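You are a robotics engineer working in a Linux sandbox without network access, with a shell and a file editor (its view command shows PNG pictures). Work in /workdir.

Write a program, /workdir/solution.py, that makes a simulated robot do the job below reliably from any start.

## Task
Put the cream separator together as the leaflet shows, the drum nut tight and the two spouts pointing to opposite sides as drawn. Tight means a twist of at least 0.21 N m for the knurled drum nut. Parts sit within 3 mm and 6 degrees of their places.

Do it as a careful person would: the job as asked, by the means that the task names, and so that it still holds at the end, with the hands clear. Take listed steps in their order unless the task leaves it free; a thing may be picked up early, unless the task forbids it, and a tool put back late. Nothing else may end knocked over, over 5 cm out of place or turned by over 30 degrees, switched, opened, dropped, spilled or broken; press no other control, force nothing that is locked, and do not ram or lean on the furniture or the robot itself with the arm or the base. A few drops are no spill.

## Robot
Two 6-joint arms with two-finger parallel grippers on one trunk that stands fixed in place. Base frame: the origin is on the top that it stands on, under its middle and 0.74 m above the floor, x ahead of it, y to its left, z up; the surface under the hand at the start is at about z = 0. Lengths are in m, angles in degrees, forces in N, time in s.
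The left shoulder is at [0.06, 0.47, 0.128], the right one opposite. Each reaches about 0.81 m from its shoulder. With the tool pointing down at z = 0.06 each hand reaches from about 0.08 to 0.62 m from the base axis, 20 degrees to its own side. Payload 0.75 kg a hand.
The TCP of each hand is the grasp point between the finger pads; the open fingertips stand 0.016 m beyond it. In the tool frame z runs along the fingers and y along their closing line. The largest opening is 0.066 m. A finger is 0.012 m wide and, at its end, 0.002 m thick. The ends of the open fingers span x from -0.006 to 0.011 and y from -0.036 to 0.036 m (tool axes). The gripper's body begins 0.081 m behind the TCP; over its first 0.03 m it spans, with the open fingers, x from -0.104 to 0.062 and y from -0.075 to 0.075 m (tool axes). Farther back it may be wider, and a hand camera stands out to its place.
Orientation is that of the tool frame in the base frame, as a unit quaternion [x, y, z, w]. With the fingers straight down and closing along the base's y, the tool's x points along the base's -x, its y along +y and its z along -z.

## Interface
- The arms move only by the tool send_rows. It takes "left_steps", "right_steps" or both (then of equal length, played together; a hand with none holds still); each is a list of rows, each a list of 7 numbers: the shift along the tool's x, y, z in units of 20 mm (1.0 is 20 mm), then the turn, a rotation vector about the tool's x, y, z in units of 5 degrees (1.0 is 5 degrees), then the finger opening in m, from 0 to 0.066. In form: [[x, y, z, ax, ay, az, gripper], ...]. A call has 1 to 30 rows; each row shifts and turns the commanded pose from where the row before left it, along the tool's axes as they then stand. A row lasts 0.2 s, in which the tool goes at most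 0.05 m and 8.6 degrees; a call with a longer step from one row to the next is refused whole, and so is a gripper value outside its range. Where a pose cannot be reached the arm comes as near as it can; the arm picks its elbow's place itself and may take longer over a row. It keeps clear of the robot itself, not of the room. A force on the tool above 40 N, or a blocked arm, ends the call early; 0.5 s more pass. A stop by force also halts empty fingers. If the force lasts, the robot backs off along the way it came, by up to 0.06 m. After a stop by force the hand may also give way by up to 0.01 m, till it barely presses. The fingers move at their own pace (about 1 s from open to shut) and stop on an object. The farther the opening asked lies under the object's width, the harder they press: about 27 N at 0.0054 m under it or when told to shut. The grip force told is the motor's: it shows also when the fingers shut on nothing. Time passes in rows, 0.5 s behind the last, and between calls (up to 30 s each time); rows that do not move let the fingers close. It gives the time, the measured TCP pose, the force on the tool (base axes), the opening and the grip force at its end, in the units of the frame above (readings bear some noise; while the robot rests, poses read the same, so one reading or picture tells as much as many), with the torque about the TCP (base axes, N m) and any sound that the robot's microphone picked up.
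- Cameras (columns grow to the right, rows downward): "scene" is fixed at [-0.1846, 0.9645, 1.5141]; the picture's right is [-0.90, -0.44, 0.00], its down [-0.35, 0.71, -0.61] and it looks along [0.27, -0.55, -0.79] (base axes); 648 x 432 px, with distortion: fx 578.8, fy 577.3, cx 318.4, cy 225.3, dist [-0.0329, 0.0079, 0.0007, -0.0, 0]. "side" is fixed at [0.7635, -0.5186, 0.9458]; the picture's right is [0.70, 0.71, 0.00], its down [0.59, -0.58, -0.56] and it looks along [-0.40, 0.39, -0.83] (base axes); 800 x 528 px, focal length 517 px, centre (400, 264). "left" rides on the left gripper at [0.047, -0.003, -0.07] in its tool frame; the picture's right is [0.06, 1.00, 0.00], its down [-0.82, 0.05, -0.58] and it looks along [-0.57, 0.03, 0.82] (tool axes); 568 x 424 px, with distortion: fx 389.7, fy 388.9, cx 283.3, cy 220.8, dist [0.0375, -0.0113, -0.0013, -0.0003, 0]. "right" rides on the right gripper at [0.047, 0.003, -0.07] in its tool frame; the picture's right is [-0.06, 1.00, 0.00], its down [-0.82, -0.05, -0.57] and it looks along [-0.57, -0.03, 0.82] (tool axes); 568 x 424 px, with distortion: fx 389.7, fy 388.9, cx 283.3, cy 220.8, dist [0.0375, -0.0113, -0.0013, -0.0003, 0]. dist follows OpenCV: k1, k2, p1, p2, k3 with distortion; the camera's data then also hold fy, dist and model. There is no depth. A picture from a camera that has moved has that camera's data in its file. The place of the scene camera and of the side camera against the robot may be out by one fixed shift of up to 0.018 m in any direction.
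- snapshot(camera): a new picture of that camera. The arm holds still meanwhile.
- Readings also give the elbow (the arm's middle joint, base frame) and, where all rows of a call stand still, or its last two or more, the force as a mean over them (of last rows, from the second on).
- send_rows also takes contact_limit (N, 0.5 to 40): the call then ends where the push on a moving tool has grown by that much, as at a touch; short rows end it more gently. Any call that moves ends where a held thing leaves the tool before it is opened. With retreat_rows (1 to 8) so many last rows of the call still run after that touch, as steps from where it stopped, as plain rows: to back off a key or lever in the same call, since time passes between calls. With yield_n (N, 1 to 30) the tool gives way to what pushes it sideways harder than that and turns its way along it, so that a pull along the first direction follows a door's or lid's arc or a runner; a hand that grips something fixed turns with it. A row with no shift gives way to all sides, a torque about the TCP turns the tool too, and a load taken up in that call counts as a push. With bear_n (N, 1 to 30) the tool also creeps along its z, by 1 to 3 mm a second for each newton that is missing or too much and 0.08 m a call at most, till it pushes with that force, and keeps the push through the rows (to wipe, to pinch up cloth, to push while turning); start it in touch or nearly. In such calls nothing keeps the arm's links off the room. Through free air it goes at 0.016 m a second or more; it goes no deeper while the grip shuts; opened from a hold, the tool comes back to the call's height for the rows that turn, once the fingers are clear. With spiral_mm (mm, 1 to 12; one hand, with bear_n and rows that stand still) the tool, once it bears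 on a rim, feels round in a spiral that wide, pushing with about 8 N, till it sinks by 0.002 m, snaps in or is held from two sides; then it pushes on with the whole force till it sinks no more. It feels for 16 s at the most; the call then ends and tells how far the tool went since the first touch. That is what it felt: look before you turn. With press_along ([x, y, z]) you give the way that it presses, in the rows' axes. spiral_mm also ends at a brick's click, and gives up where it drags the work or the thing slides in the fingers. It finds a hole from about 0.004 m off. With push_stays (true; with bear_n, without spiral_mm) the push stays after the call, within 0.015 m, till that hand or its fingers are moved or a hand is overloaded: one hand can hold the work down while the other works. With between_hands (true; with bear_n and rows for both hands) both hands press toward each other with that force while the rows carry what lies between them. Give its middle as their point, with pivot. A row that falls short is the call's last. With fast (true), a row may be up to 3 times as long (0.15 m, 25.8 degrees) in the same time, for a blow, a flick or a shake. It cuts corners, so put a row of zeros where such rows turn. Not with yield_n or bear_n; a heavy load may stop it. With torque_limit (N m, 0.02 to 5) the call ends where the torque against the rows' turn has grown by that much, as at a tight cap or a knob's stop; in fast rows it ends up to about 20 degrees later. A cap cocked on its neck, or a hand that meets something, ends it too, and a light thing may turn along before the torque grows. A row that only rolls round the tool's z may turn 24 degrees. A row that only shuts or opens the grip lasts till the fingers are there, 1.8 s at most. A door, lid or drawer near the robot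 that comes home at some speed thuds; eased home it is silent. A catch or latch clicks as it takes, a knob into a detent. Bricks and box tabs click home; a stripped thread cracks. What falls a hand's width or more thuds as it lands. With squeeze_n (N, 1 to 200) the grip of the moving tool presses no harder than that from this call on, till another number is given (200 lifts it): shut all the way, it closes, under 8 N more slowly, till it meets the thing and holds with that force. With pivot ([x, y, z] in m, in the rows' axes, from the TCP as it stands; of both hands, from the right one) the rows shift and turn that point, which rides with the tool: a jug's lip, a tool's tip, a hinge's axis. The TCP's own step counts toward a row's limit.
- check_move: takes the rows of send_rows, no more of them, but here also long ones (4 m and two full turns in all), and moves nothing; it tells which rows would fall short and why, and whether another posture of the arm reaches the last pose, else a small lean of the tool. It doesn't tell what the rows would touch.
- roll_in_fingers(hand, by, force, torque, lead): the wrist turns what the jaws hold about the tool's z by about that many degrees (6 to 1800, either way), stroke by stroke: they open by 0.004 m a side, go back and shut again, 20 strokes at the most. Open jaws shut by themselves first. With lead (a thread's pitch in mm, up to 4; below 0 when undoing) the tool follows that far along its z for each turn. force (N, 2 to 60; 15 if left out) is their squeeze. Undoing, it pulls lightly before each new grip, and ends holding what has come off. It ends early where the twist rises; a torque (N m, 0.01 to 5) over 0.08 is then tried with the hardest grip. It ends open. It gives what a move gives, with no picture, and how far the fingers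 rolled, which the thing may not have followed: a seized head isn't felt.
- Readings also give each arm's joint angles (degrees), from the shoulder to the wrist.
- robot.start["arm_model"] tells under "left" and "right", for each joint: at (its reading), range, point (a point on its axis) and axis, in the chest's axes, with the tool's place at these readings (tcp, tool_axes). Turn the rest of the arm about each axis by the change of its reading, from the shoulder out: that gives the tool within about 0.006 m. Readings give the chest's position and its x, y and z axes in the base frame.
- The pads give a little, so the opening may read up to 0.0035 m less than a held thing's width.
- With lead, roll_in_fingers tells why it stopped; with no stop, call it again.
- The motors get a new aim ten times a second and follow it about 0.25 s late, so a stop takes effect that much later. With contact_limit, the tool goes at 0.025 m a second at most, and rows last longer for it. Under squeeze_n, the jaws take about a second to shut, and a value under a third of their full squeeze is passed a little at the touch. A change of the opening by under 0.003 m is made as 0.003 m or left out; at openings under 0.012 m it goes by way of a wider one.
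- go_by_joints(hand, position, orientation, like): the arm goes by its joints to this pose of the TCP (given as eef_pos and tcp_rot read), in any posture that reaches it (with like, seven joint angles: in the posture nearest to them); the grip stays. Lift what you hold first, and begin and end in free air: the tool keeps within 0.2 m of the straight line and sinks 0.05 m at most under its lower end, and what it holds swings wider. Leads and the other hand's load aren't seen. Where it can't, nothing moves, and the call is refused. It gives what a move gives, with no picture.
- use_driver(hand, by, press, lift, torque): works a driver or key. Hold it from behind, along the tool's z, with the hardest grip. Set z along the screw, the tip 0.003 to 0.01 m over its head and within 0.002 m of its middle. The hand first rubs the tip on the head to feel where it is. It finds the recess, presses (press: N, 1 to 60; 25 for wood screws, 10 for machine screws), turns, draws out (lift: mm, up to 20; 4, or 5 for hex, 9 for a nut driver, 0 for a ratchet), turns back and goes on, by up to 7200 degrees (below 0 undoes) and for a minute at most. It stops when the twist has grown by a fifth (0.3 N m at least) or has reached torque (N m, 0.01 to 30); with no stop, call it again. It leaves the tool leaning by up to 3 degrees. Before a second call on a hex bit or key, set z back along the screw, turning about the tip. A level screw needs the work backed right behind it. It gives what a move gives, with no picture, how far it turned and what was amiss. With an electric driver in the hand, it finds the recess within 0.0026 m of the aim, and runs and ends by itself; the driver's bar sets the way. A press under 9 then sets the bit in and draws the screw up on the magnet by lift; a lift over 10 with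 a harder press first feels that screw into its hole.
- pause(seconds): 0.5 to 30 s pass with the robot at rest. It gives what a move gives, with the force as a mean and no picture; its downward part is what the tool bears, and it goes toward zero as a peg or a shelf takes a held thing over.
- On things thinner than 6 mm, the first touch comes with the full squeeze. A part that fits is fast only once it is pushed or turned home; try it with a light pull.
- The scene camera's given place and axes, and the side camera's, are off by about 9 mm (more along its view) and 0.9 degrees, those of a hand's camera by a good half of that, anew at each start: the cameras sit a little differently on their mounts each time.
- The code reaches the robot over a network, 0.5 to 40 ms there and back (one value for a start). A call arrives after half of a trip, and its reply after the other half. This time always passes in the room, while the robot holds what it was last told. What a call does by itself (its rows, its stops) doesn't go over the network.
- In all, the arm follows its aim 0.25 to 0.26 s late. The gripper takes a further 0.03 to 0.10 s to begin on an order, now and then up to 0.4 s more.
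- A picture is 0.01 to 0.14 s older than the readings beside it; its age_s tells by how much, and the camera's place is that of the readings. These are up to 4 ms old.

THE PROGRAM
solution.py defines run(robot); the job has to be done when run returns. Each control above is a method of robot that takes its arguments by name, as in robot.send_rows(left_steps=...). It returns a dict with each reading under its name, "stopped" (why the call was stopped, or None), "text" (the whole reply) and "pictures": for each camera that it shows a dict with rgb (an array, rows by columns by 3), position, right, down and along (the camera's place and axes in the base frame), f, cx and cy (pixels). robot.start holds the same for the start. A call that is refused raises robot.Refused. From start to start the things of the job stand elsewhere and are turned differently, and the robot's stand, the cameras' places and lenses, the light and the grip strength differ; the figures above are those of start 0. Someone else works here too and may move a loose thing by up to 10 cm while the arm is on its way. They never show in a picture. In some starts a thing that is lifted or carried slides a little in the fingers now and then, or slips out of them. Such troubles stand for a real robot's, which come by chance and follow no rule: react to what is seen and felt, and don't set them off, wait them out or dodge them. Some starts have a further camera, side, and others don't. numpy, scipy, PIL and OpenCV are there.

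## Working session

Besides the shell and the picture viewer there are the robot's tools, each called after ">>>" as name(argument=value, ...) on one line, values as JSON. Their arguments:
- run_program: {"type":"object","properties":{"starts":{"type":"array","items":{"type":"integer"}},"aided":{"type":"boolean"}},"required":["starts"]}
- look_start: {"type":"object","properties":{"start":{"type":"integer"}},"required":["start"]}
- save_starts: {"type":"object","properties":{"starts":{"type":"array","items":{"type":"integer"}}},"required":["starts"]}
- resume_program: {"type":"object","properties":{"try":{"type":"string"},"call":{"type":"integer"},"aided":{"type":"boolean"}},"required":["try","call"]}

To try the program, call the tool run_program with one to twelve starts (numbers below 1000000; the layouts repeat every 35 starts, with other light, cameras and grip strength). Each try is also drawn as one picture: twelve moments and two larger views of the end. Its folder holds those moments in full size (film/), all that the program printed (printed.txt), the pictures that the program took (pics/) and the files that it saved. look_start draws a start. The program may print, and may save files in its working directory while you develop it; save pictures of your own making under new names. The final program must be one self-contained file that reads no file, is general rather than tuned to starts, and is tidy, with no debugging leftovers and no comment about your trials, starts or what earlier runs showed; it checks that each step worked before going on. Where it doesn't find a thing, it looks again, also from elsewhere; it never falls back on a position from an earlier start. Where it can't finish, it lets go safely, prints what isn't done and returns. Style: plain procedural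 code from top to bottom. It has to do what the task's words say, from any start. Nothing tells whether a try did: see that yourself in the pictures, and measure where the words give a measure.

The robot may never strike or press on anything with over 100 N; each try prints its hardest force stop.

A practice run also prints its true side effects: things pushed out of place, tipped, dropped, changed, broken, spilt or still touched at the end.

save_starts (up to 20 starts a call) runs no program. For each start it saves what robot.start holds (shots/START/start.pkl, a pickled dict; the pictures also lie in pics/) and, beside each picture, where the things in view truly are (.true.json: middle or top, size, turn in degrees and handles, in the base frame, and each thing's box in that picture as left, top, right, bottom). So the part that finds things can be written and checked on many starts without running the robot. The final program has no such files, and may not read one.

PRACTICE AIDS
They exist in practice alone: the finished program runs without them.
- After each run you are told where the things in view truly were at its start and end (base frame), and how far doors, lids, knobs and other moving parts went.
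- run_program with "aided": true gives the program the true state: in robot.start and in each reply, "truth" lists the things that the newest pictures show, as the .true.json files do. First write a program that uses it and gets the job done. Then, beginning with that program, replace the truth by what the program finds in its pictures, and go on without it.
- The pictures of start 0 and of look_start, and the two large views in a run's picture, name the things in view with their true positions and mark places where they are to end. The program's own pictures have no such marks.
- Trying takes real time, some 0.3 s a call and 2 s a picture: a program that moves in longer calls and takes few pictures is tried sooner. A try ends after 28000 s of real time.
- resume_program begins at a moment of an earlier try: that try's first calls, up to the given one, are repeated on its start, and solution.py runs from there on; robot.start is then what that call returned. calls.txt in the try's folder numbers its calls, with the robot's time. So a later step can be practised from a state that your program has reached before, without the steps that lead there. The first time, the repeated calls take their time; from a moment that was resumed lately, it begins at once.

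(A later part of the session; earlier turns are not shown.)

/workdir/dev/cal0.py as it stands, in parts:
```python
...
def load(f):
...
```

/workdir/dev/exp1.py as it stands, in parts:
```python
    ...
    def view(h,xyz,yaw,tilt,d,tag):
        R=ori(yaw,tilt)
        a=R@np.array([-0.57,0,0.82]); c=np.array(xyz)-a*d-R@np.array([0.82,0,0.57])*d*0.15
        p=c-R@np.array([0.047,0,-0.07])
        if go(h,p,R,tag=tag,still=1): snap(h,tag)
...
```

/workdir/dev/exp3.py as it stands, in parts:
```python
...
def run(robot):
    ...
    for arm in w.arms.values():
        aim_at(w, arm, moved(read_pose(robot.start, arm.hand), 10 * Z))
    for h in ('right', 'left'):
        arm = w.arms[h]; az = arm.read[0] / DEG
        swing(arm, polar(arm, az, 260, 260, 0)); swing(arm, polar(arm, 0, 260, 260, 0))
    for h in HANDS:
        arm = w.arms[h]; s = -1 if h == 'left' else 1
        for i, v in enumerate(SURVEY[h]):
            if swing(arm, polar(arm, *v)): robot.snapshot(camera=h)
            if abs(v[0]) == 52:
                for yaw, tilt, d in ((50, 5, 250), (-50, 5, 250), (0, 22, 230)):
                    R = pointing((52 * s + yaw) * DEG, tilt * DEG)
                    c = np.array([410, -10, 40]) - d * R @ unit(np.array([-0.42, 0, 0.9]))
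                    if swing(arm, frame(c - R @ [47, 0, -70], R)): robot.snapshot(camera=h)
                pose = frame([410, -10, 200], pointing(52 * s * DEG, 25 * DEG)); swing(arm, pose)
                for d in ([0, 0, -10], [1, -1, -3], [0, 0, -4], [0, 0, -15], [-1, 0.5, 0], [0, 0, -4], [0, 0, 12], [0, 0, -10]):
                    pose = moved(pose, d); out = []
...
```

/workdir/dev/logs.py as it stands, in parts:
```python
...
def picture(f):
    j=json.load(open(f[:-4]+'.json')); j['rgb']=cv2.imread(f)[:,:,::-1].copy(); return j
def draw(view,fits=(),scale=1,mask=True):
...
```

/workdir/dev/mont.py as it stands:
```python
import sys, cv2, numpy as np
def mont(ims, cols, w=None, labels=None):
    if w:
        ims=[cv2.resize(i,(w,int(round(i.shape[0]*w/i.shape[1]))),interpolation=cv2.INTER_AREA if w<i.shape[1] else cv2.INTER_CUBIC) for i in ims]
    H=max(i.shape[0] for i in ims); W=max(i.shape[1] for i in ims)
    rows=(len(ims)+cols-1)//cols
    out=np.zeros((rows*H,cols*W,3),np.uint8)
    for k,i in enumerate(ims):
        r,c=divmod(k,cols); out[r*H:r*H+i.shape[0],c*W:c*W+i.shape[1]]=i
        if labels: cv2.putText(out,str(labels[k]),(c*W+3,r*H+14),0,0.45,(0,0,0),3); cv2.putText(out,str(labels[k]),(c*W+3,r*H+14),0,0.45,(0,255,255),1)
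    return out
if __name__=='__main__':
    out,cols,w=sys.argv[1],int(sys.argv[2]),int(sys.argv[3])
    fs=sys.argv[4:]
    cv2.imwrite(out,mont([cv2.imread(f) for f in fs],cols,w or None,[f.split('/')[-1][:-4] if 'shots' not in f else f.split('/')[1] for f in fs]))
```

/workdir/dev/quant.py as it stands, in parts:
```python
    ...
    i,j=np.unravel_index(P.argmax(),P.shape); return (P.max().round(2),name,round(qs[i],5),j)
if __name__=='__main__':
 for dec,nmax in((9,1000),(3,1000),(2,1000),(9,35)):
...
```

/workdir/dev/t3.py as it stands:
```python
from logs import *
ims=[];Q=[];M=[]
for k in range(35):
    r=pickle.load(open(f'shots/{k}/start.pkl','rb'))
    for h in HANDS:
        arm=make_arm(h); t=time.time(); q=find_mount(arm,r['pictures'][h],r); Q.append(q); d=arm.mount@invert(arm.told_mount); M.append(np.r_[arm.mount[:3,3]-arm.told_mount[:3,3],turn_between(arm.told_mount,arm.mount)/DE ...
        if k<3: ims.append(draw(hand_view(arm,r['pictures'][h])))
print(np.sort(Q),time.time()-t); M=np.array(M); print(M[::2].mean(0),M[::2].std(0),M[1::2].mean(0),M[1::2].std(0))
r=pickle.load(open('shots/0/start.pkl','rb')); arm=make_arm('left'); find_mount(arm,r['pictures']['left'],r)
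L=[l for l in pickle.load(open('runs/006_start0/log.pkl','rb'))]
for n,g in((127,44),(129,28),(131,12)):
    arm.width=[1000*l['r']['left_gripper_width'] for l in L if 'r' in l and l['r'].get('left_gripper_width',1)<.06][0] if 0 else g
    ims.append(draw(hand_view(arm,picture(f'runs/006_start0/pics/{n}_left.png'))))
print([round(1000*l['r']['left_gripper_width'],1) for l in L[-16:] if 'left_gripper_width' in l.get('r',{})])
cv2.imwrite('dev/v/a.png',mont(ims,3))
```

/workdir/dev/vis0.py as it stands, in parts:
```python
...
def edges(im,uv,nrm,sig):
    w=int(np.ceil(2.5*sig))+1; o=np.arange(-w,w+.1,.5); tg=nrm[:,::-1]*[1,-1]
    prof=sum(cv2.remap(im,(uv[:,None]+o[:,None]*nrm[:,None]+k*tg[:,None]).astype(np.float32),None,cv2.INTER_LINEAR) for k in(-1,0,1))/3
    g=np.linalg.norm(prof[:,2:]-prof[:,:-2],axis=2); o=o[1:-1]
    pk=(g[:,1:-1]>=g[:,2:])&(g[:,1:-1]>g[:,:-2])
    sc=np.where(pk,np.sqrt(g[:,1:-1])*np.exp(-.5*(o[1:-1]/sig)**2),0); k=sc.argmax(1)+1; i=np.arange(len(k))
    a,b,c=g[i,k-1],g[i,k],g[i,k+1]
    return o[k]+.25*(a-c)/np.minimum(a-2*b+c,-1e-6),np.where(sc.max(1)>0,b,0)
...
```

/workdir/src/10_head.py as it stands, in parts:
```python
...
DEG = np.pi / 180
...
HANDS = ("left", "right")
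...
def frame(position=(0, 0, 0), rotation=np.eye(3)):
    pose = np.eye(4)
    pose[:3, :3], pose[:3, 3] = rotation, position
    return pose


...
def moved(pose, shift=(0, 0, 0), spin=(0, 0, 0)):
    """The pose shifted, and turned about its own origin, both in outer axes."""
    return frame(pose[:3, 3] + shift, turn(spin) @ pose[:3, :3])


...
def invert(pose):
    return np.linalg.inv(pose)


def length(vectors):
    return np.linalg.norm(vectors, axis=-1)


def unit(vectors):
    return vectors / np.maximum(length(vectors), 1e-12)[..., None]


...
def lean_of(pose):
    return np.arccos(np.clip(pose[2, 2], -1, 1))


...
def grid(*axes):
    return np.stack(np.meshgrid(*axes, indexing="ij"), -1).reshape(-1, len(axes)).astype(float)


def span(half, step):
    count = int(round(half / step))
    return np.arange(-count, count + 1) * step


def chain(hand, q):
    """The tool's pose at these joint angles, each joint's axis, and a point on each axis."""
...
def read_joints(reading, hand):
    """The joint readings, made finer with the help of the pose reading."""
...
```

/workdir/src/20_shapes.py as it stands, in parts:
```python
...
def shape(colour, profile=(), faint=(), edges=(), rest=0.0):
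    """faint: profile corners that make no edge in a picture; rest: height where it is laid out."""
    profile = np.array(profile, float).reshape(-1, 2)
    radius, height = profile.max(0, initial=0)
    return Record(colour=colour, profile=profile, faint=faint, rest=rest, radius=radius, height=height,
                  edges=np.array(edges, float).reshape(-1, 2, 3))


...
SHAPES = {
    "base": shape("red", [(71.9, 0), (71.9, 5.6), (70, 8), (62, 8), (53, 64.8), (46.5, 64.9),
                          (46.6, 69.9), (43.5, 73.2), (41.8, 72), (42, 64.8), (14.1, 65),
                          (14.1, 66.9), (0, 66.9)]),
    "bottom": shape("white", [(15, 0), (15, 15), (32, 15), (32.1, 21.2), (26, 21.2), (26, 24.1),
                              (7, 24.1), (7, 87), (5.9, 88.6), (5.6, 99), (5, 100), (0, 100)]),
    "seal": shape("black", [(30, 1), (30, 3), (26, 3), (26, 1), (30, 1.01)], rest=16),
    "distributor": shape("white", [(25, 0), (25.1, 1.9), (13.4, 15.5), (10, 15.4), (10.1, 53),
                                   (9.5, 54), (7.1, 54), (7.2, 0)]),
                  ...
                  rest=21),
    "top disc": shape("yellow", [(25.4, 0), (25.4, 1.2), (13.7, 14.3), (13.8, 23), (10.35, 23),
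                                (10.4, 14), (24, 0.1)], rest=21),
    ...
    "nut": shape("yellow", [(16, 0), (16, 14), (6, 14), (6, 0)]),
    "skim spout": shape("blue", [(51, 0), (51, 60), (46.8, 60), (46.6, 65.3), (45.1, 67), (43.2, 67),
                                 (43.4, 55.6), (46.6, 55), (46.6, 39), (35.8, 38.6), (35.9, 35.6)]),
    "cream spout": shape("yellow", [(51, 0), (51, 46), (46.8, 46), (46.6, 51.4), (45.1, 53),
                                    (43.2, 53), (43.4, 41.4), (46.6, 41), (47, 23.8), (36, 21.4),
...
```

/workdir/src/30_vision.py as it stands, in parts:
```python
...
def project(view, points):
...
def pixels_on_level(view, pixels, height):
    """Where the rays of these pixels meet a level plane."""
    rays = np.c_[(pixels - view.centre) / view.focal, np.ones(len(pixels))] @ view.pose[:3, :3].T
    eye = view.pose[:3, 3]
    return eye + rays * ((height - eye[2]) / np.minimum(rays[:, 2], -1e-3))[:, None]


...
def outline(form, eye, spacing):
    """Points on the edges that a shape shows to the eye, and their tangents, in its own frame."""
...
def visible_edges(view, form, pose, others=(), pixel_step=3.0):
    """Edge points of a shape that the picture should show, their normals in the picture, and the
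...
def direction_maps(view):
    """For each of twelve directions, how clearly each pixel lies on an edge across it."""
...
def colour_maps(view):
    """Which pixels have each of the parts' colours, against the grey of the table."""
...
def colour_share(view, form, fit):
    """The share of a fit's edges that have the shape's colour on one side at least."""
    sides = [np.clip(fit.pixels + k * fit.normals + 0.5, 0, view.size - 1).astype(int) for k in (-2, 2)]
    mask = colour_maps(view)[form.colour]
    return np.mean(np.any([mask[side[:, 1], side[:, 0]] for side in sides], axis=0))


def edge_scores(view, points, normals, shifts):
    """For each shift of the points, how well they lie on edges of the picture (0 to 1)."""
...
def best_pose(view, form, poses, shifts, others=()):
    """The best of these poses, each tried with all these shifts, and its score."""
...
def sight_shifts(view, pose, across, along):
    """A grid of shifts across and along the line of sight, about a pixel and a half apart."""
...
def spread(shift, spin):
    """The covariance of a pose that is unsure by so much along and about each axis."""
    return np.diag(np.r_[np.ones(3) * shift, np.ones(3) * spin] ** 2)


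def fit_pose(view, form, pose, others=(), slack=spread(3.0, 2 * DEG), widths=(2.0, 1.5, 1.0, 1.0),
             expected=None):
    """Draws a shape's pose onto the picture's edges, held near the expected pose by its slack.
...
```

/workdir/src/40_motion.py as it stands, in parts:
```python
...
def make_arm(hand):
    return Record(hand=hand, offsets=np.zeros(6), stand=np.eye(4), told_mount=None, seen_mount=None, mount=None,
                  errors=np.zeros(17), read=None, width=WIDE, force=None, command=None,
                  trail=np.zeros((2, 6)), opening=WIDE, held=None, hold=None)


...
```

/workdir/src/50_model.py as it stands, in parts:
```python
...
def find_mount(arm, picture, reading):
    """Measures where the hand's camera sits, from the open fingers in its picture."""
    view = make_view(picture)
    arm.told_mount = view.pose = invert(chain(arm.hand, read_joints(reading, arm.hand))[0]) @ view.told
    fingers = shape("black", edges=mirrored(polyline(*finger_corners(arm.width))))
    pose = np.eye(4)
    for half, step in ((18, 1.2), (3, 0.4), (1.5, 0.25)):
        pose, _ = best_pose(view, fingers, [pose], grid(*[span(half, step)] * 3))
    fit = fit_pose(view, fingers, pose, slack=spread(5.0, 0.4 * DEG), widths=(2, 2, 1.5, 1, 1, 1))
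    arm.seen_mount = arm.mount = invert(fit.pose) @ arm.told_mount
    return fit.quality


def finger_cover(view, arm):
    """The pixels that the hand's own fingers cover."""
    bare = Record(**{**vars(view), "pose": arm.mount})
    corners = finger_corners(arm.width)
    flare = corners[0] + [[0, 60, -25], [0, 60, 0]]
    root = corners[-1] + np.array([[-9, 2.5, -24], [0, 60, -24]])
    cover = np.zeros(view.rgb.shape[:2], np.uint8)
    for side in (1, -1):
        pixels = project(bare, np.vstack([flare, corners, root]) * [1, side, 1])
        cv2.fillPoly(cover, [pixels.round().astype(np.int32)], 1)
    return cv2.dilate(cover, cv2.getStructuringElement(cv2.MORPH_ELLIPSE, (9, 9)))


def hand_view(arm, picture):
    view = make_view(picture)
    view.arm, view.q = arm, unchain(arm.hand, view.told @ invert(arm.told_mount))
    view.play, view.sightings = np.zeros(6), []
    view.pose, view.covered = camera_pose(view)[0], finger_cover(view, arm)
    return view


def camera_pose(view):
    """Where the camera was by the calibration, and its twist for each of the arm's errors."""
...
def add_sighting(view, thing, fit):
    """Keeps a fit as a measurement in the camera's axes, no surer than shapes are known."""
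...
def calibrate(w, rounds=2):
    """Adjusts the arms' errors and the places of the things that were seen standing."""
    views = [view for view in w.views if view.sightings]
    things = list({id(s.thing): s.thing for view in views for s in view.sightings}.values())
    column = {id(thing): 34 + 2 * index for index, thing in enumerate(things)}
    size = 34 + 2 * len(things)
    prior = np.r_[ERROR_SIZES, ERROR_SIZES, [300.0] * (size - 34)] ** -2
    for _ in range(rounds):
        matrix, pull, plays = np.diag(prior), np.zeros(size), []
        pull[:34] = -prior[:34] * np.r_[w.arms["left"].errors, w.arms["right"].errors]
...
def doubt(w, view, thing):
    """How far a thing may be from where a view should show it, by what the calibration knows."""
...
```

View /workdir/dev/v/a.png

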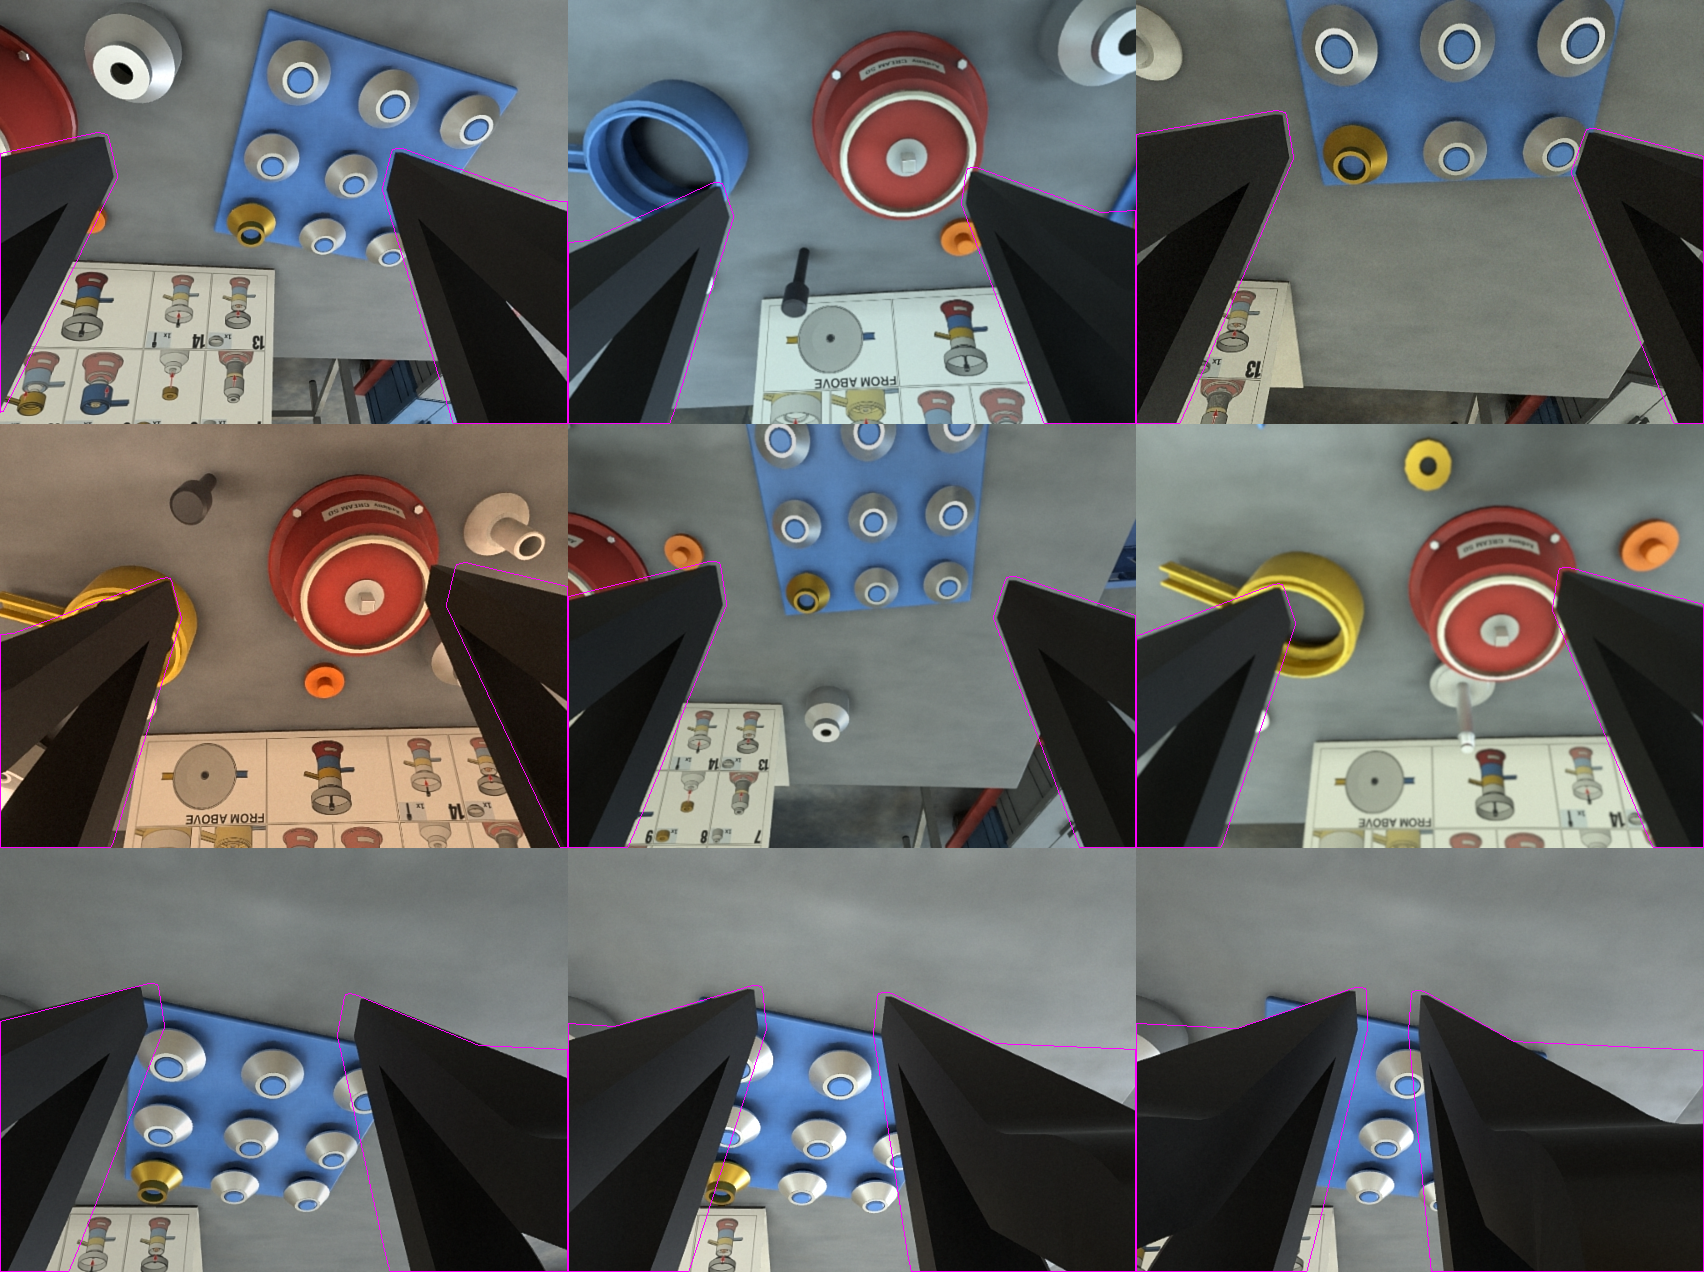

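```bash
cd /workdir && python - <<'E'
s=open('src/50_model.py').read()
s=s.replace('''    pose = np.eye(4)
    for half, step in ((18, 1.2), (3, 0.4), (1.5, 0.25)):
        pose, _ = best_pose(view, fingers, [pose], grid(*[span(half, step)] * 3))
''','''    pose, _ = best_pose(view, fingers, [frame(shift) for shift in grid(*[span(16, 8)] * 3)],
                        grid(*[span(4.2, 0.6)] * 3))
''')
s=s.replace('''    flare = corners[0] + [[0, 60, -25], [0, 60, 0]]
''','''    flare = corners[0] + [[0, 60, -40], [3, 60, -14], [3, 6.3, -14]]
''')
open('src/50_model.py','w').write(s)
E
sed -i 's/((127,44),(129,28),(131,12))/((127,50),(129,30),(131,15))/' dev/t3.py; python dev/t3.py; cat > dev/t4.py <<'E'
from logs import *
for f in sorted(glob.glob('runs/008_start[123]*'))[:3]:
    L=pickle.load(open(f+'/log.pkl','rb'))
    for h in HANDS:
        M=[]
        for l in L:
            if 't' in l['r']: r=l['r']
            if h in l['r']['pictures']:
                p=l['r']['pictures'][h]; told=frame(1000*np.array(p['position']),Rotation.from_matrix(np.array([p['right'],p['down'],p['along']]).T).as_matrix())
                m=invert(chain(h,read_joints(r,h))[0])@told; M.append(np.r_[m[:3,3],Rotation.from_matrix(m[:3,:3]).as_rotvec()/DEG])
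        M=np.array(M); print(f,h,M[0],M[1:].mean(0),M[1:].std(0))
E
python dev/t4.py
```

```text
[0.68 0.97 0.97 0.97 0.97 0.97 0.98 0.98 0.98 0.98 0.98 0.98 0.99 0.99 0.99 0.99 0.99 0.99 0.99 0.99 0.99 0.99 0.99 0.99 0.99 0.99 0.99 0.99 0.99 1.   1.   1.   1.   1.   1.   1.   1.   1.   1.   1.   1.   1.   1.
 1.   1.   1.   1.   1.   1.   1.   1.   1.   1.   1.   1.   1.   1.   1.   1.   1.   1.   1.   1.   1.   1.   1.   1.   1.   1.   1.  ] 0.2911336421966553
[ -0.88  -1.37   0.42  -0.25   0.05  -0.16  47.52  -2.73 -70.46] [3.71 3.28 4.66 0.32 0.28 0.29 0.44 0.37 0.25] [  0.2   -0.4    0.09   0.23   0.15   0.11  47.54   2.83 -70.21] [5.37 3.17 4.95 0.33 0.29 0.32 0.37 0.33 0.18]
[66.0, 66.0, 66.0, 66.0, 50.0, 30.0, 15.0, 0.0]
runs/008_start13 left [ 47.04  -2.67 -70.26 -28.21 -26.55  83.59] [ 47.28  -2.63 -70.4  -28.24 -26.46  83.58] [0.23 0.16 0.13 0.03 0.07 0.03]
runs/008_start13 right [ 47.03   2.77 -70.11 -27.01 -28.63  90.22] [ 47.16   2.8  -70.14 -26.97 -28.67  90.18] [0.18 0.23 0.07 0.09 0.05 0.03]
runs/008_start16 left [ 47.9   -3.22 -70.42 -28.11 -26.61  83.56] [ 47.49  -3.41 -70.67 -28.24 -26.55  83.59] [0.41 0.16 0.17 0.04 0.06 0.03]
runs/008_start16 right [ 47.68   2.54 -70.05 -26.96 -28.7   90.22] [ 47.92   2.83 -70.14 -26.87 -28.7   90.18] [0.16 0.46 0.13 0.09 0.06 0.04]
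runs/008_start18 left [ 47.29  -3.39 -70.67 -28.08 -26.41  83.63] [ 47.12  -3.08 -70.49 -28.06 -26.43  83.65] [0.24 0.28 0.22 0.05 0.04 0.04]
runs/008_start18 right [ 47.15   2.38 -70.2  -26.97 -28.5   90.33] [ 47.49   2.52 -70.19 -26.94 -28.51  90.28] [0.31 0.18 0.14 0.06 0.04 0.03]
```

View /workdir/dev/v/a.png

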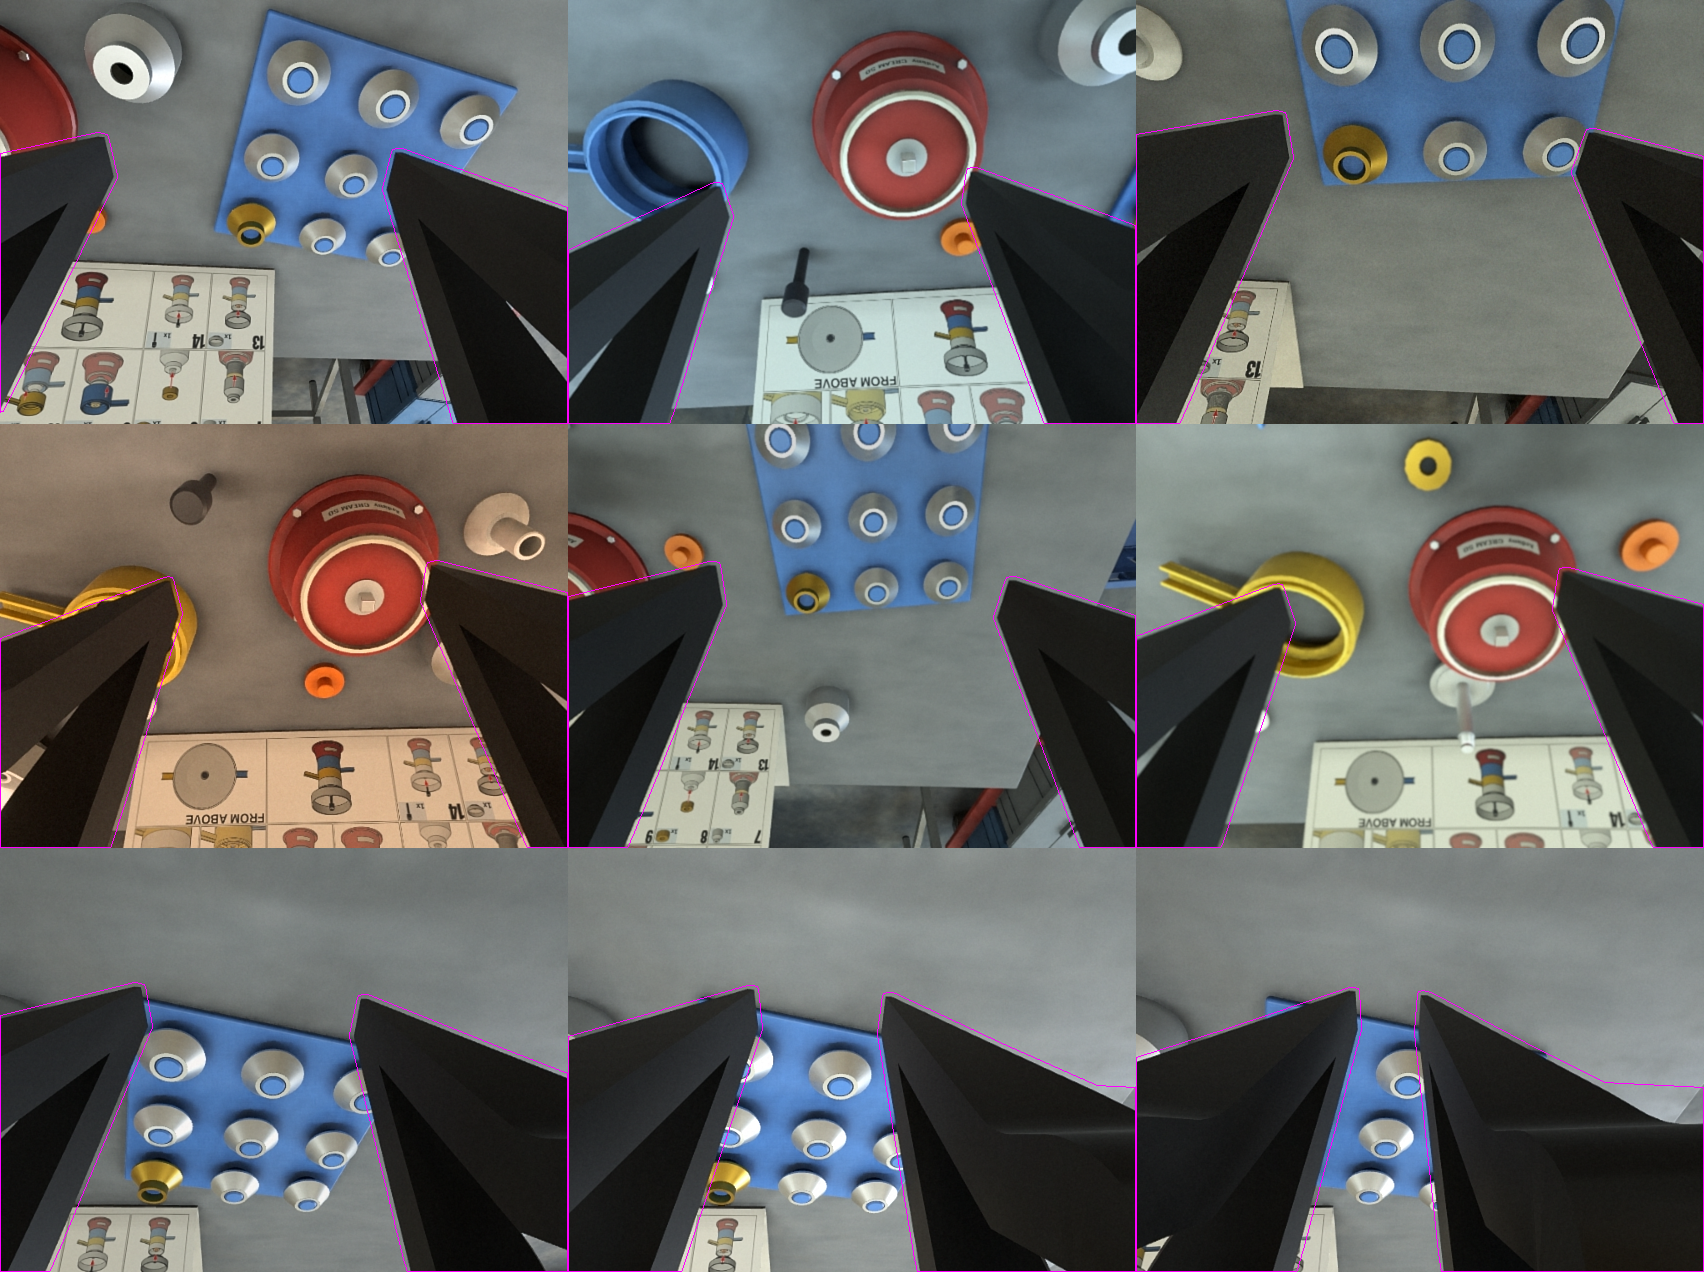

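```bash
cd /workdir && cat > src/60_finding.py <<'E'


# ---------------------------------------------------------------------------------------------
# Finding things

TABLE = np.array([[-40.0, -680.0], [760.0, 600.0]])           # where a thing can be reached at all
LOOSE_FIT = spread(8.0, 4 * DEG)


def make_thing(name, pose, state="standing"):
    return Record(name=name, shape=SHAPES[name], pose=pose, state=state, hits=0.0, misses=0, yaw=None)


def present(w, *but):
    return [thing for thing in w.things if thing.state in ("standing", "seated")
            and not any(thing is other for other in but)]


def convincing(view, form, fit, quality=0.55):
    return fit is not None and fit.quality > quality and colour_share(view, form, fit) > 0.55


def upright(pose, form):
    return frame([pose[0, 3], pose[1, 3], form.rest])


def locate(view, form, pose, reach, others=()):
    """Fits a shape that is within reach of this pose."""
    tilts = grid(*[span(min(reach / 6, 6), 3) * DEG] * 2, [0])
    while True:
        shifts = sight_shifts(view, pose, reach, reach)
        pose, _ = best_pose(view, form, [moved(pose, spin=tilt) for tilt in tilts], shifts, others)
        if reach < 12:
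            return fit_pose(view, form, pose, others, LOOSE_FIT, (2.5, 2, 1.5, 1.5, 1, 1))
        reach /= 3


def sight_base(view):
    """Fits the base to the largest red patch of a view, which need not be calibrated yet."""
    form = SHAPES["base"]
    red = cv2.morphologyEx((colour_maps(view)["red"] & (view.covered == 0)).astype(np.uint8),
                           cv2.MORPH_CLOSE, np.ones((15, 15)))
    count, _, stats, centres = cv2.connectedComponentsWithStats(red)
    if count < 2 or stats[1:, 4].max() < 5000:
        return None
    centre = pixels_on_level(view, centres[1:][[stats[1:, 4].argmax()]], form.height / 2)[0]
    fit = locate(view, form, frame(centre * [1, 1, 0]), 40)
    return fit if convincing(view, form, fit) and fit.share > 0.7 else None


def sight_known(w, view):
    """Measures the things that the view should show, and counts for each whether it does."""
    found = []
    for thing in present(w):
        others = present(w, thing)
        if thing.state != "standing" or length(thing.pose[:3, 3] - view.pose[:3, 3]) > 560:
            continue
        points, _, share = visible_edges(view, thing.shape, thing.pose, others)
        if share < 0.45 or any(s.thing is thing for s in view.sightings):
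            continue
        reach = doubt(w, view, thing)
        fit = locate(view, thing.shape, thing.pose, reach, others)
        if convincing(view, thing.shape, fit) and length(upright(fit.pose, thing.shape)[:3, 3]
                                                         - thing.pose[:3, 3]) < 4 + 2 * reach:
            add_sighting(view, thing, fit)
            thing.hits, thing.misses = thing.hits + fit.quality * fit.share, 0
            found.append(thing)
        elif share > 0.8:
            thing.misses += 1
    return found


def candidates(view, form, free, count):
    """The places where a standing shape lies best on the view's edges."""
    middle, eye, found = form.rest + form.height / 2, view.pose[:3, 3], []
    wanted = colour_maps(view)[form.colour] & (direction_maps(view).max(0) > 70) & free
    for pixel in grid(np.arange(36, view.size[0], 71), np.arange(36, view.size[1], 71)):
        centre = pixels_on_level(view, pixel[None], middle)[0]
        far = length(centre - eye)
        margin = 36 + form.radius * view.focal[0] / far * 0.7
        (left, top), (right, bottom) = np.maximum(pixel - margin, 0).astype(int), (pixel + margin).astype(int)
        if far > 600 or wanted[top:bottom, left:right].sum() < 25:
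            continue
        origin = centre - Z * form.height / 2
        points, tangents = outline(form, eye - origin, 5 * far / view.focal[0])
        pick = np.linspace(0, len(points) - 1, 70).astype(int)
        points = points[pick] + origin
        normals = unit(project(view, points + 0.1 * tangents[pick]) - project(view, points))[:, ::-1] * [1, -1]
        shifts = pixels_on_level(view, pixel + grid(span(36, 2), span(36, 2)), middle) - centre
        scores = edge_scores(view, points, normals, shifts)
        for _ in range(2):
            best = scores.argmax()
            found.append((scores[best], origin + shifts[best]))
            scores[length(shifts - shifts[best]) < form.radius] = 0
    places = []
    for score, place in sorted(found, key=lambda entry: -entry[0]):
        if (score > 0.2 and (place[:2] > TABLE[0]).all() and (place[:2] < TABLE[1]).all()
                and all(length(place - other) > form.radius for other in places)):
            places.append(place)
    return places[:count]


def overlap(first, second):
    apart = length(first.pose[:2, 3] - second.pose[:2, 3])
    return apart < 0.8 * (first.shape.radius + second.shape.radius)


def sight_new(w, view, names):
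    """Looks for things of these kinds in a calibrated view and adds them to the known ones."""
    free = (view.covered == 0).astype(np.uint8)
    for sighting in view.sightings:
        points = visible_edges(view, sighting.thing.shape, sighting.thing.pose)[0]
        if len(points):
            hull = cv2.convexHull(project(view, points).astype(np.int32))
            cv2.polylines(cv2.fillConvexPoly(free, hull, 0), [hull], True, 0, 9)
    known, found = present(w), []
    for name in names:
        form = SHAPES[name]
        for place in candidates(view, form, free > 0, 12 if name == "disc" else 3):
            thing = make_thing(name, frame(place))
            if any(overlap(thing, s.thing) and s.thing.hits > 1.5 for s in view.sightings):
                continue
            others = [other for other in known if not overlap(thing, other)]
            fit = locate(view, form, thing.pose, 5, others)
            if (convincing(view, form, fit, 0.6) and fit.share > 0.55 and lean_of(fit.pose) < 7 * DEG
                    and abs(fit.pose[2, 3] - form.rest) < 12):
                thing.pose, thing.hits = upright(fit.pose, form), fit.quality * fit.share
                found.append((fit.quality * np.sqrt(fit.share) * len(fit.pixels) ** 0.15, thing, fit))
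    added = []
    for _, thing, fit in sorted(found, key=lambda entry: -entry[0]):
        rivals = [other for other in present(w) if overlap(thing, other)]
        if all(other.misses and other.hits < 1.5 for other in rivals):
            for other in rivals:
                other.state = "gone"
            w.things.append(thing)
            add_sighting(view, thing, fit)
            added.append(thing)
    return added
E
cat > dev/t5.py <<'E'
from logs import *
TR=pickle.load(open('dev/truth.pkl','rb'))
NM={'drum bottom':'bottom','drum seal':'seal','milk distributor':'distributor','cone disc':'disc','brass top disc':'top disc','drum hood':'hood','skim milk spout':'skim spout','cream spout':'cream spout','float chamber':'chamber'}
def truth(k):
    out=[]
    for v in TR[k%35].values():
        p=np.array(v['centre'][:2])*1000
        if 'spout' in v['name']: p=p-32.5*np.array([np.cos(v['yaw']*DEG),np.sin(v['yaw']*DEG)])
        out.append((NM[v['name']],p,v['yaw']))
    return out
def replay(f,verbose=True):
    L=pickle.load(open(f+'/log.pkl','rb')); w=Record(arms={h:make_arm(h) for h in HANDS},things=[],views=[])
    for h in HANDS: find_mount(w.arms[h],picture(f'{f}/pics/000_{h}.png'),L[0]['r'])
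    V=[]
    for l in L:
        if 't' in l['r']: r=l['r']
        if l['name']=='snapshot':
            h=l['args']['camera']; v=hand_view(w.arms[h],picture(f"{f}/pics/{l['n']:03d}_{h}.png")); v.n=l['n']; v.qr=read_joints(r,h); V.append(v)
            if os.environ.get('QR'): v.q=v.qr
    first=[v for v in V if abs(v.told[0,3]-410)<260 and v.n in(19,22,84,86,89,24,25,27,87,88,90,91,92,93)]
    first=[v for v in V if length(pixels_on_level(v,v.centre[None],40)[0][:2]-[410,-10])<90]
    base=None; t0=time.process_time()
    for v in first+[v for v in V if not any(v is u for u in first)]:
        v.pose=camera_pose(v)[0]; w.views.append(v)
        if any(v is u for u in first):
            fit=sight_base(v)
            if verbose: print(v.n,v.arm.hand,'base',None if fit is None else (round(fit.quality,2),fit.pose[:3,3],round(lean_of(fit.pose)/DEG,1)))
            if fit:
                if base is None: base=make_thing('base',upright(fit.pose,SHAPES['base'])); base.hits=5; w.things.append(base)
                add_sighting(v,base,fit); calibrate(w,3)
            if v is not first[-1]: continue
            todo=first
        else: todo=[v]
        for v in todo:
            k=sight_known(w,v); calibrate(w)
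            a=sight_new(w,v,[n for n in SHAPES if n!='base' and sum(t.name==n and t.hits>1.5 for t in present(w))<(8 if n=='disc' else 1)]); calibrate(w)
            if verbose: print(v.n,'doubt %.1f'%doubt(w,v,base),[t.name for t in k],'NEW',[(t.name,round(t.hits,2)) for t in a],'%.1fs'%(time.process_time()-t0))
    return w
if __name__=='__main__':
  for k in map(int,sys.argv[1:]):
    w=replay(f'runs/008_start{k}',len(sys.argv)==2); T=truth(k); used=set()
    o=[]
    for t in present(w):
        d=[(length(p-t.pose[:2,3]),i) for i,(n,p,y) in enumerate(T) if n==t.name]
        e=t.pose[:2,3]-T[min(d)[1]][1] if d else ''
        if d and min(d)[0]<10: used.add(min(d)[1])
        o.append(f'{t.name} {t.pose[:2,3].round()} h{t.hits:.1f} m{t.misses} {e}')
    print(' | '.join(o)); print('missing',[T[i][:2] for i in range(len(T)) if i not in used])
    for a in w.arms.values(): print(a.errors/np.where(ERROR_SIZES<.1,DEG,1))
    print('play',np.std([v.play for v in w.views if v.sightings],0)/DEG,'trust',np.percentile([s.trust for v in w.views for s in v.sightings],[5,25,50,75]))
    cv2.imwrite('dev/v/a.png',mont([draw(v,[(project(v,visible_edges(v,s.thing.shape,s.thing.pose)[0]),s.thing.name+' %.1f'%s.trust) for s in v.sightings],1,False) for v in w.views],5,380))
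    for v in w.views: v.directions=None
    pickle.dump(w,open(f'dev/w{k}.pkl','wb'))
E
python dev/t5.py 18
```

```text
Traceback (most recent call last):
  File "/workdir/dev/t5.py", line 41, in <module>
    w=replay(f'runs/008_start{k}',len(sys.argv)==2); T=truth(k); used=set()
  File "/workdir/dev/t5.py", line 18, in replay
    h=l['args']['camera']; v=hand_view(w.arms[h],picture(f"{f}/pics/{l['n']:03d}_{h}.png")); v.n=l['n']; v.qr=read_joints(r,h); V.append(v)
                                                 ~~~~~~~^^^^^^^^^^^^^^^^^^^^^^^^^^^^^^^^^^
  File "/workdir/dev/logs.py", line 23, in picture
    j=json.load(open(f[:-4]+'.json')); j['rgb']=cv2.imread(f)[:,:,::-1].copy(); return j
                ~~~~^^^^^^^^^^^^^^^^
FileNotFoundError: [Errno 2] No such file or directory: 'runs/008_start18/pics/008_left.json'
```

```bash
cd /workdir && ls runs/008_start18/pics | grep png | tr '\n' ' '; head -14 runs/008_start18/calls.txt; python - <<'E'
import pickle
L=pickle.load(open('runs/008_start18/log.pkl','rb'))
print([(l['n'],l['name']) for l in L if l['name']!='send_rows'])
E
tail -3 runs/008_start18/calls.txt
```

```text
000_left.png 000_right.png 000_scene.png 000_side.png 010_left.png 012_left.png 014_left.png 017_left.png 019_left.png 022_left.png 064_left.png 066_left.png 068_left.png 072_right.png 074_right.png 077_right.png 079_right.png 081_right.png 084_right.png 086_right.png 089_right.png 130_right.png 132_right.png 135_right.png 137_right.png 1 0.8 s go_by_joints
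2 1.6 s go_by_joints
3 4.3 s send_rows
4 7.0 s send_rows
5 8.9 s send_rows
6 10.9 s send_rows
7 12.4 s send_rows
8 12.4 s snapshot
9 14.7 s send_rows
10 14.8 s snapshot
11 17.1 s send_rows
12 17.1 s snapshot
13 19.2 s send_rows
14 19.2 s snapshot
[(0, 'start'), (1, 'go_by_joints'), (2, 'go_by_joints'), (8, 'snapshot'), (10, 'snapshot'), (12, 'snapshot'), (14, 'snapshot'), (16, 'snapshot'), (18, 'snapshot'), (53, 'snapshot'), (55, 'snapshot'), (57, 'snapshot'), (60, 'snapshot'), (62, 'snapshot'), (64, 'snapshot'), (66, 'snapshot'), (68, 'snapshot'), (70, 'snapshot'), (72, 'snapshot'), (74, 'snapshot'), (109, 'snapshot'), (111, 'snapshot'), (113, 'snapshot'), (115, 'snapshot')]
114 143.2 s send_rows
115 143.2 s snapshot
116 144.9 s send_rows
```

```bash
cd /workdir && python - <<'E'
s=open('dev/t5.py').read()
s=s.replace('''    V=[]
''','''    V=[]; F=iter([p for p in sorted(glob.glob(f+'/pics/*.png')) if '/000_' not in p])
''').replace('''picture(f"{f}/pics/{l['n']:03d}_{h}.png")''','picture(next(F))')
open('dev/t5.py','w').write(s)
E
python dev/t5.py 18
```

```text
14 left base (np.float64(0.84), array([413.15, -62.88,  -6.2 ]), np.float64(1.9))
16 left base (np.float64(0.85), array([409.52, -76.28,   0.49]), np.float64(0.2))
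18 left base (np.float64(0.89), array([411.37, -76.29,   0.17]), np.float64(0.2))
68 right base (np.float64(0.78), array([403.76, -62.  ,  -1.67]), np.float64(1.1))
70 right base None
72 right base (np.float64(0.81), array([416.38, -74.09,  -0.34]), np.float64(0.4))
74 right base (np.float64(0.83), array([414.36, -75.04,   0.92]), np.float64(0.3))
14 doubt 4.4 [] NEW [('cream spout', np.float64(0.79)), ('hood', np.float64(0.86)), ('holder', np.float64(0.91)), ('top disc', np.float64(0.6)), ('tap', np.float64(0.74)), ('float', np.float64(0.66))] 5.8s
16 doubt 4.3 ['cream spout', 'hood', 'holder', 'tap', 'float'] NEW [('skim spout', np.float64(0.82))] 6.3s
18 doubt 4.3 ['cream spout', 'hood', 'holder', 'tap', 'float'] NEW [('bowl', np.float64(0.7))] 6.8s
68 doubt 4.0 ['hood', 'top disc', 'float'] NEW [('disc', np.float64(0.69)), ('disc', np.float64(0.74)), ('distributor', np.float64(0.55)), ('disc', np.float64(0.6))] 7.2s
70 doubt 4.0 ['hood', 'top disc', 'float', 'disc', 'disc', 'disc'] NEW [('disc', np.float64(0.84)), ('disc', np.float64(0.81)), ('disc', np.float64(0.78)), ('disc', np.float64(0.74)), ('disc', np.float64(0.7))] 7.8s
72 doubt 4.0 ['hood'] NEW [('disc', np.float64(0.64))] 8.3s
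74 doubt 4.0 ['hood', 'top disc', 'disc', 'disc', 'distributor'] NEW [] 8.7s
8 doubt 8.2 ['disc'] NEW [] 9.2s
10 doubt 5.7 ['disc', 'disc'] NEW [] 9.6s
12 doubt 3.6 ['hood', 'top disc', 'disc', 'disc', 'distributor', 'disc'] NEW [] 10.0s
53 doubt 4.7 [] NEW [('nut', np.float64(1.0)), ('seal', np.float64(0.82)), ('bottom', np.float64(0.65))] 10.5s
55 doubt 5.2 ['bottom'] NEW [] 10.9s
57 doubt 4.0 ['hood', 'top disc', 'disc', 'disc', 'disc', 'disc', 'disc', 'disc', 'disc'] NEW [] 11.3s
60 doubt 11.2 [] NEW [('chamber', np.float64(0.5))] 11.6s
62 doubt 10.6 [] NEW [] 12.0s
64 doubt 4.5 ['holder', 'tap'] NEW [('bowl', np.float64(0.61))] 12.4s
66 doubt 3.3 ['base', 'cream spout', 'holder', 'tap', 'float'] NEW [] 12.9s
109 doubt 3.9 ['disc', 'disc', 'seal', 'bottom'] NEW [] 13.2s
111 doubt 4.4 ['nut', 'seal'] NEW [] 13.4s
113 doubt 3.5 ['base', 'cream spout', 'skim spout', 'nut'] NEW [] 13.7s
115 doubt 3.8 ['holder', 'chamber', 'bowl'] NEW [] 14.0s
base [410. -73.] h5.9 m0  | cream spout [ 450. -247.] h3.3 m0 [-0.6  -3.82] | hood [428.  53.] h6.3 m0 [ 0.29 -2.71] | holder [ 560. -299.] h5.0 m0  | top disc [511. 169.] h4.9 m0 [ 1.43 -2.44] | tap [ 548. -222.] h3.4 m0  | float [504. -86.] h3.3 m0  | skim spout [ 319. -269.] h1.6 m0 [-0.54 -2.98] | disc [431. 173.] h4.4 m0 [ 1.31 -2.52] | disc [516. 249.] h5.0 m0 [ 1.41 -2.42] | distributor [654. 199.] h2.1 m0 [ 2.24 -3.66] | disc [521. 329.] h3.2 m0 [ 2.4  -2.38] | disc [436. 253.] h1.8 m0 [ 1.38 -2.52] | disc [356. 258.] h1.8 m0 [ 1.39 -2.56] | disc [351. 178.] h2.6 m0 [ 1.38 -2.65] | disc [441. 334.] h1.3 m0 [ 1.36 -2.41] | disc [361. 339.] h2.5 m0 [ 1.36 -2.46] | disc [713. -88.] h0.6 m2 [ 282.68 -263.78] | nut [  99. -193.] h2.9 m0  | seal [ 230. -108.] h2.4 m0 [-0.68 -2.73] | bottom [170.  71.] h2.2 m0 [-0.06 -2.23] | chamber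 [ 305. -503.] h1.4 m0 [-2.11 -3.22] | bowl [ 598. -505.] h1.0 m0 
missing []
[ 0.13  0.   -0.2  -1.2  -0.76 -0.16 -0.83  0.79  1.69 -0.1   0.23 -0.08 -0.04  0.    0.06 -0.04  0.02]
[ 0.33 -0.71  0.02 -1.73  0.58  3.14  0.83 -0.79  0.73 -0.17  0.74 -0.11 -0.11  0.02 -0.19 -0.04  0.06]
play [0.01 0.01 0.01 0.02 0.02 0.01] trust [0.64 0.8  0.92 0.97]
```

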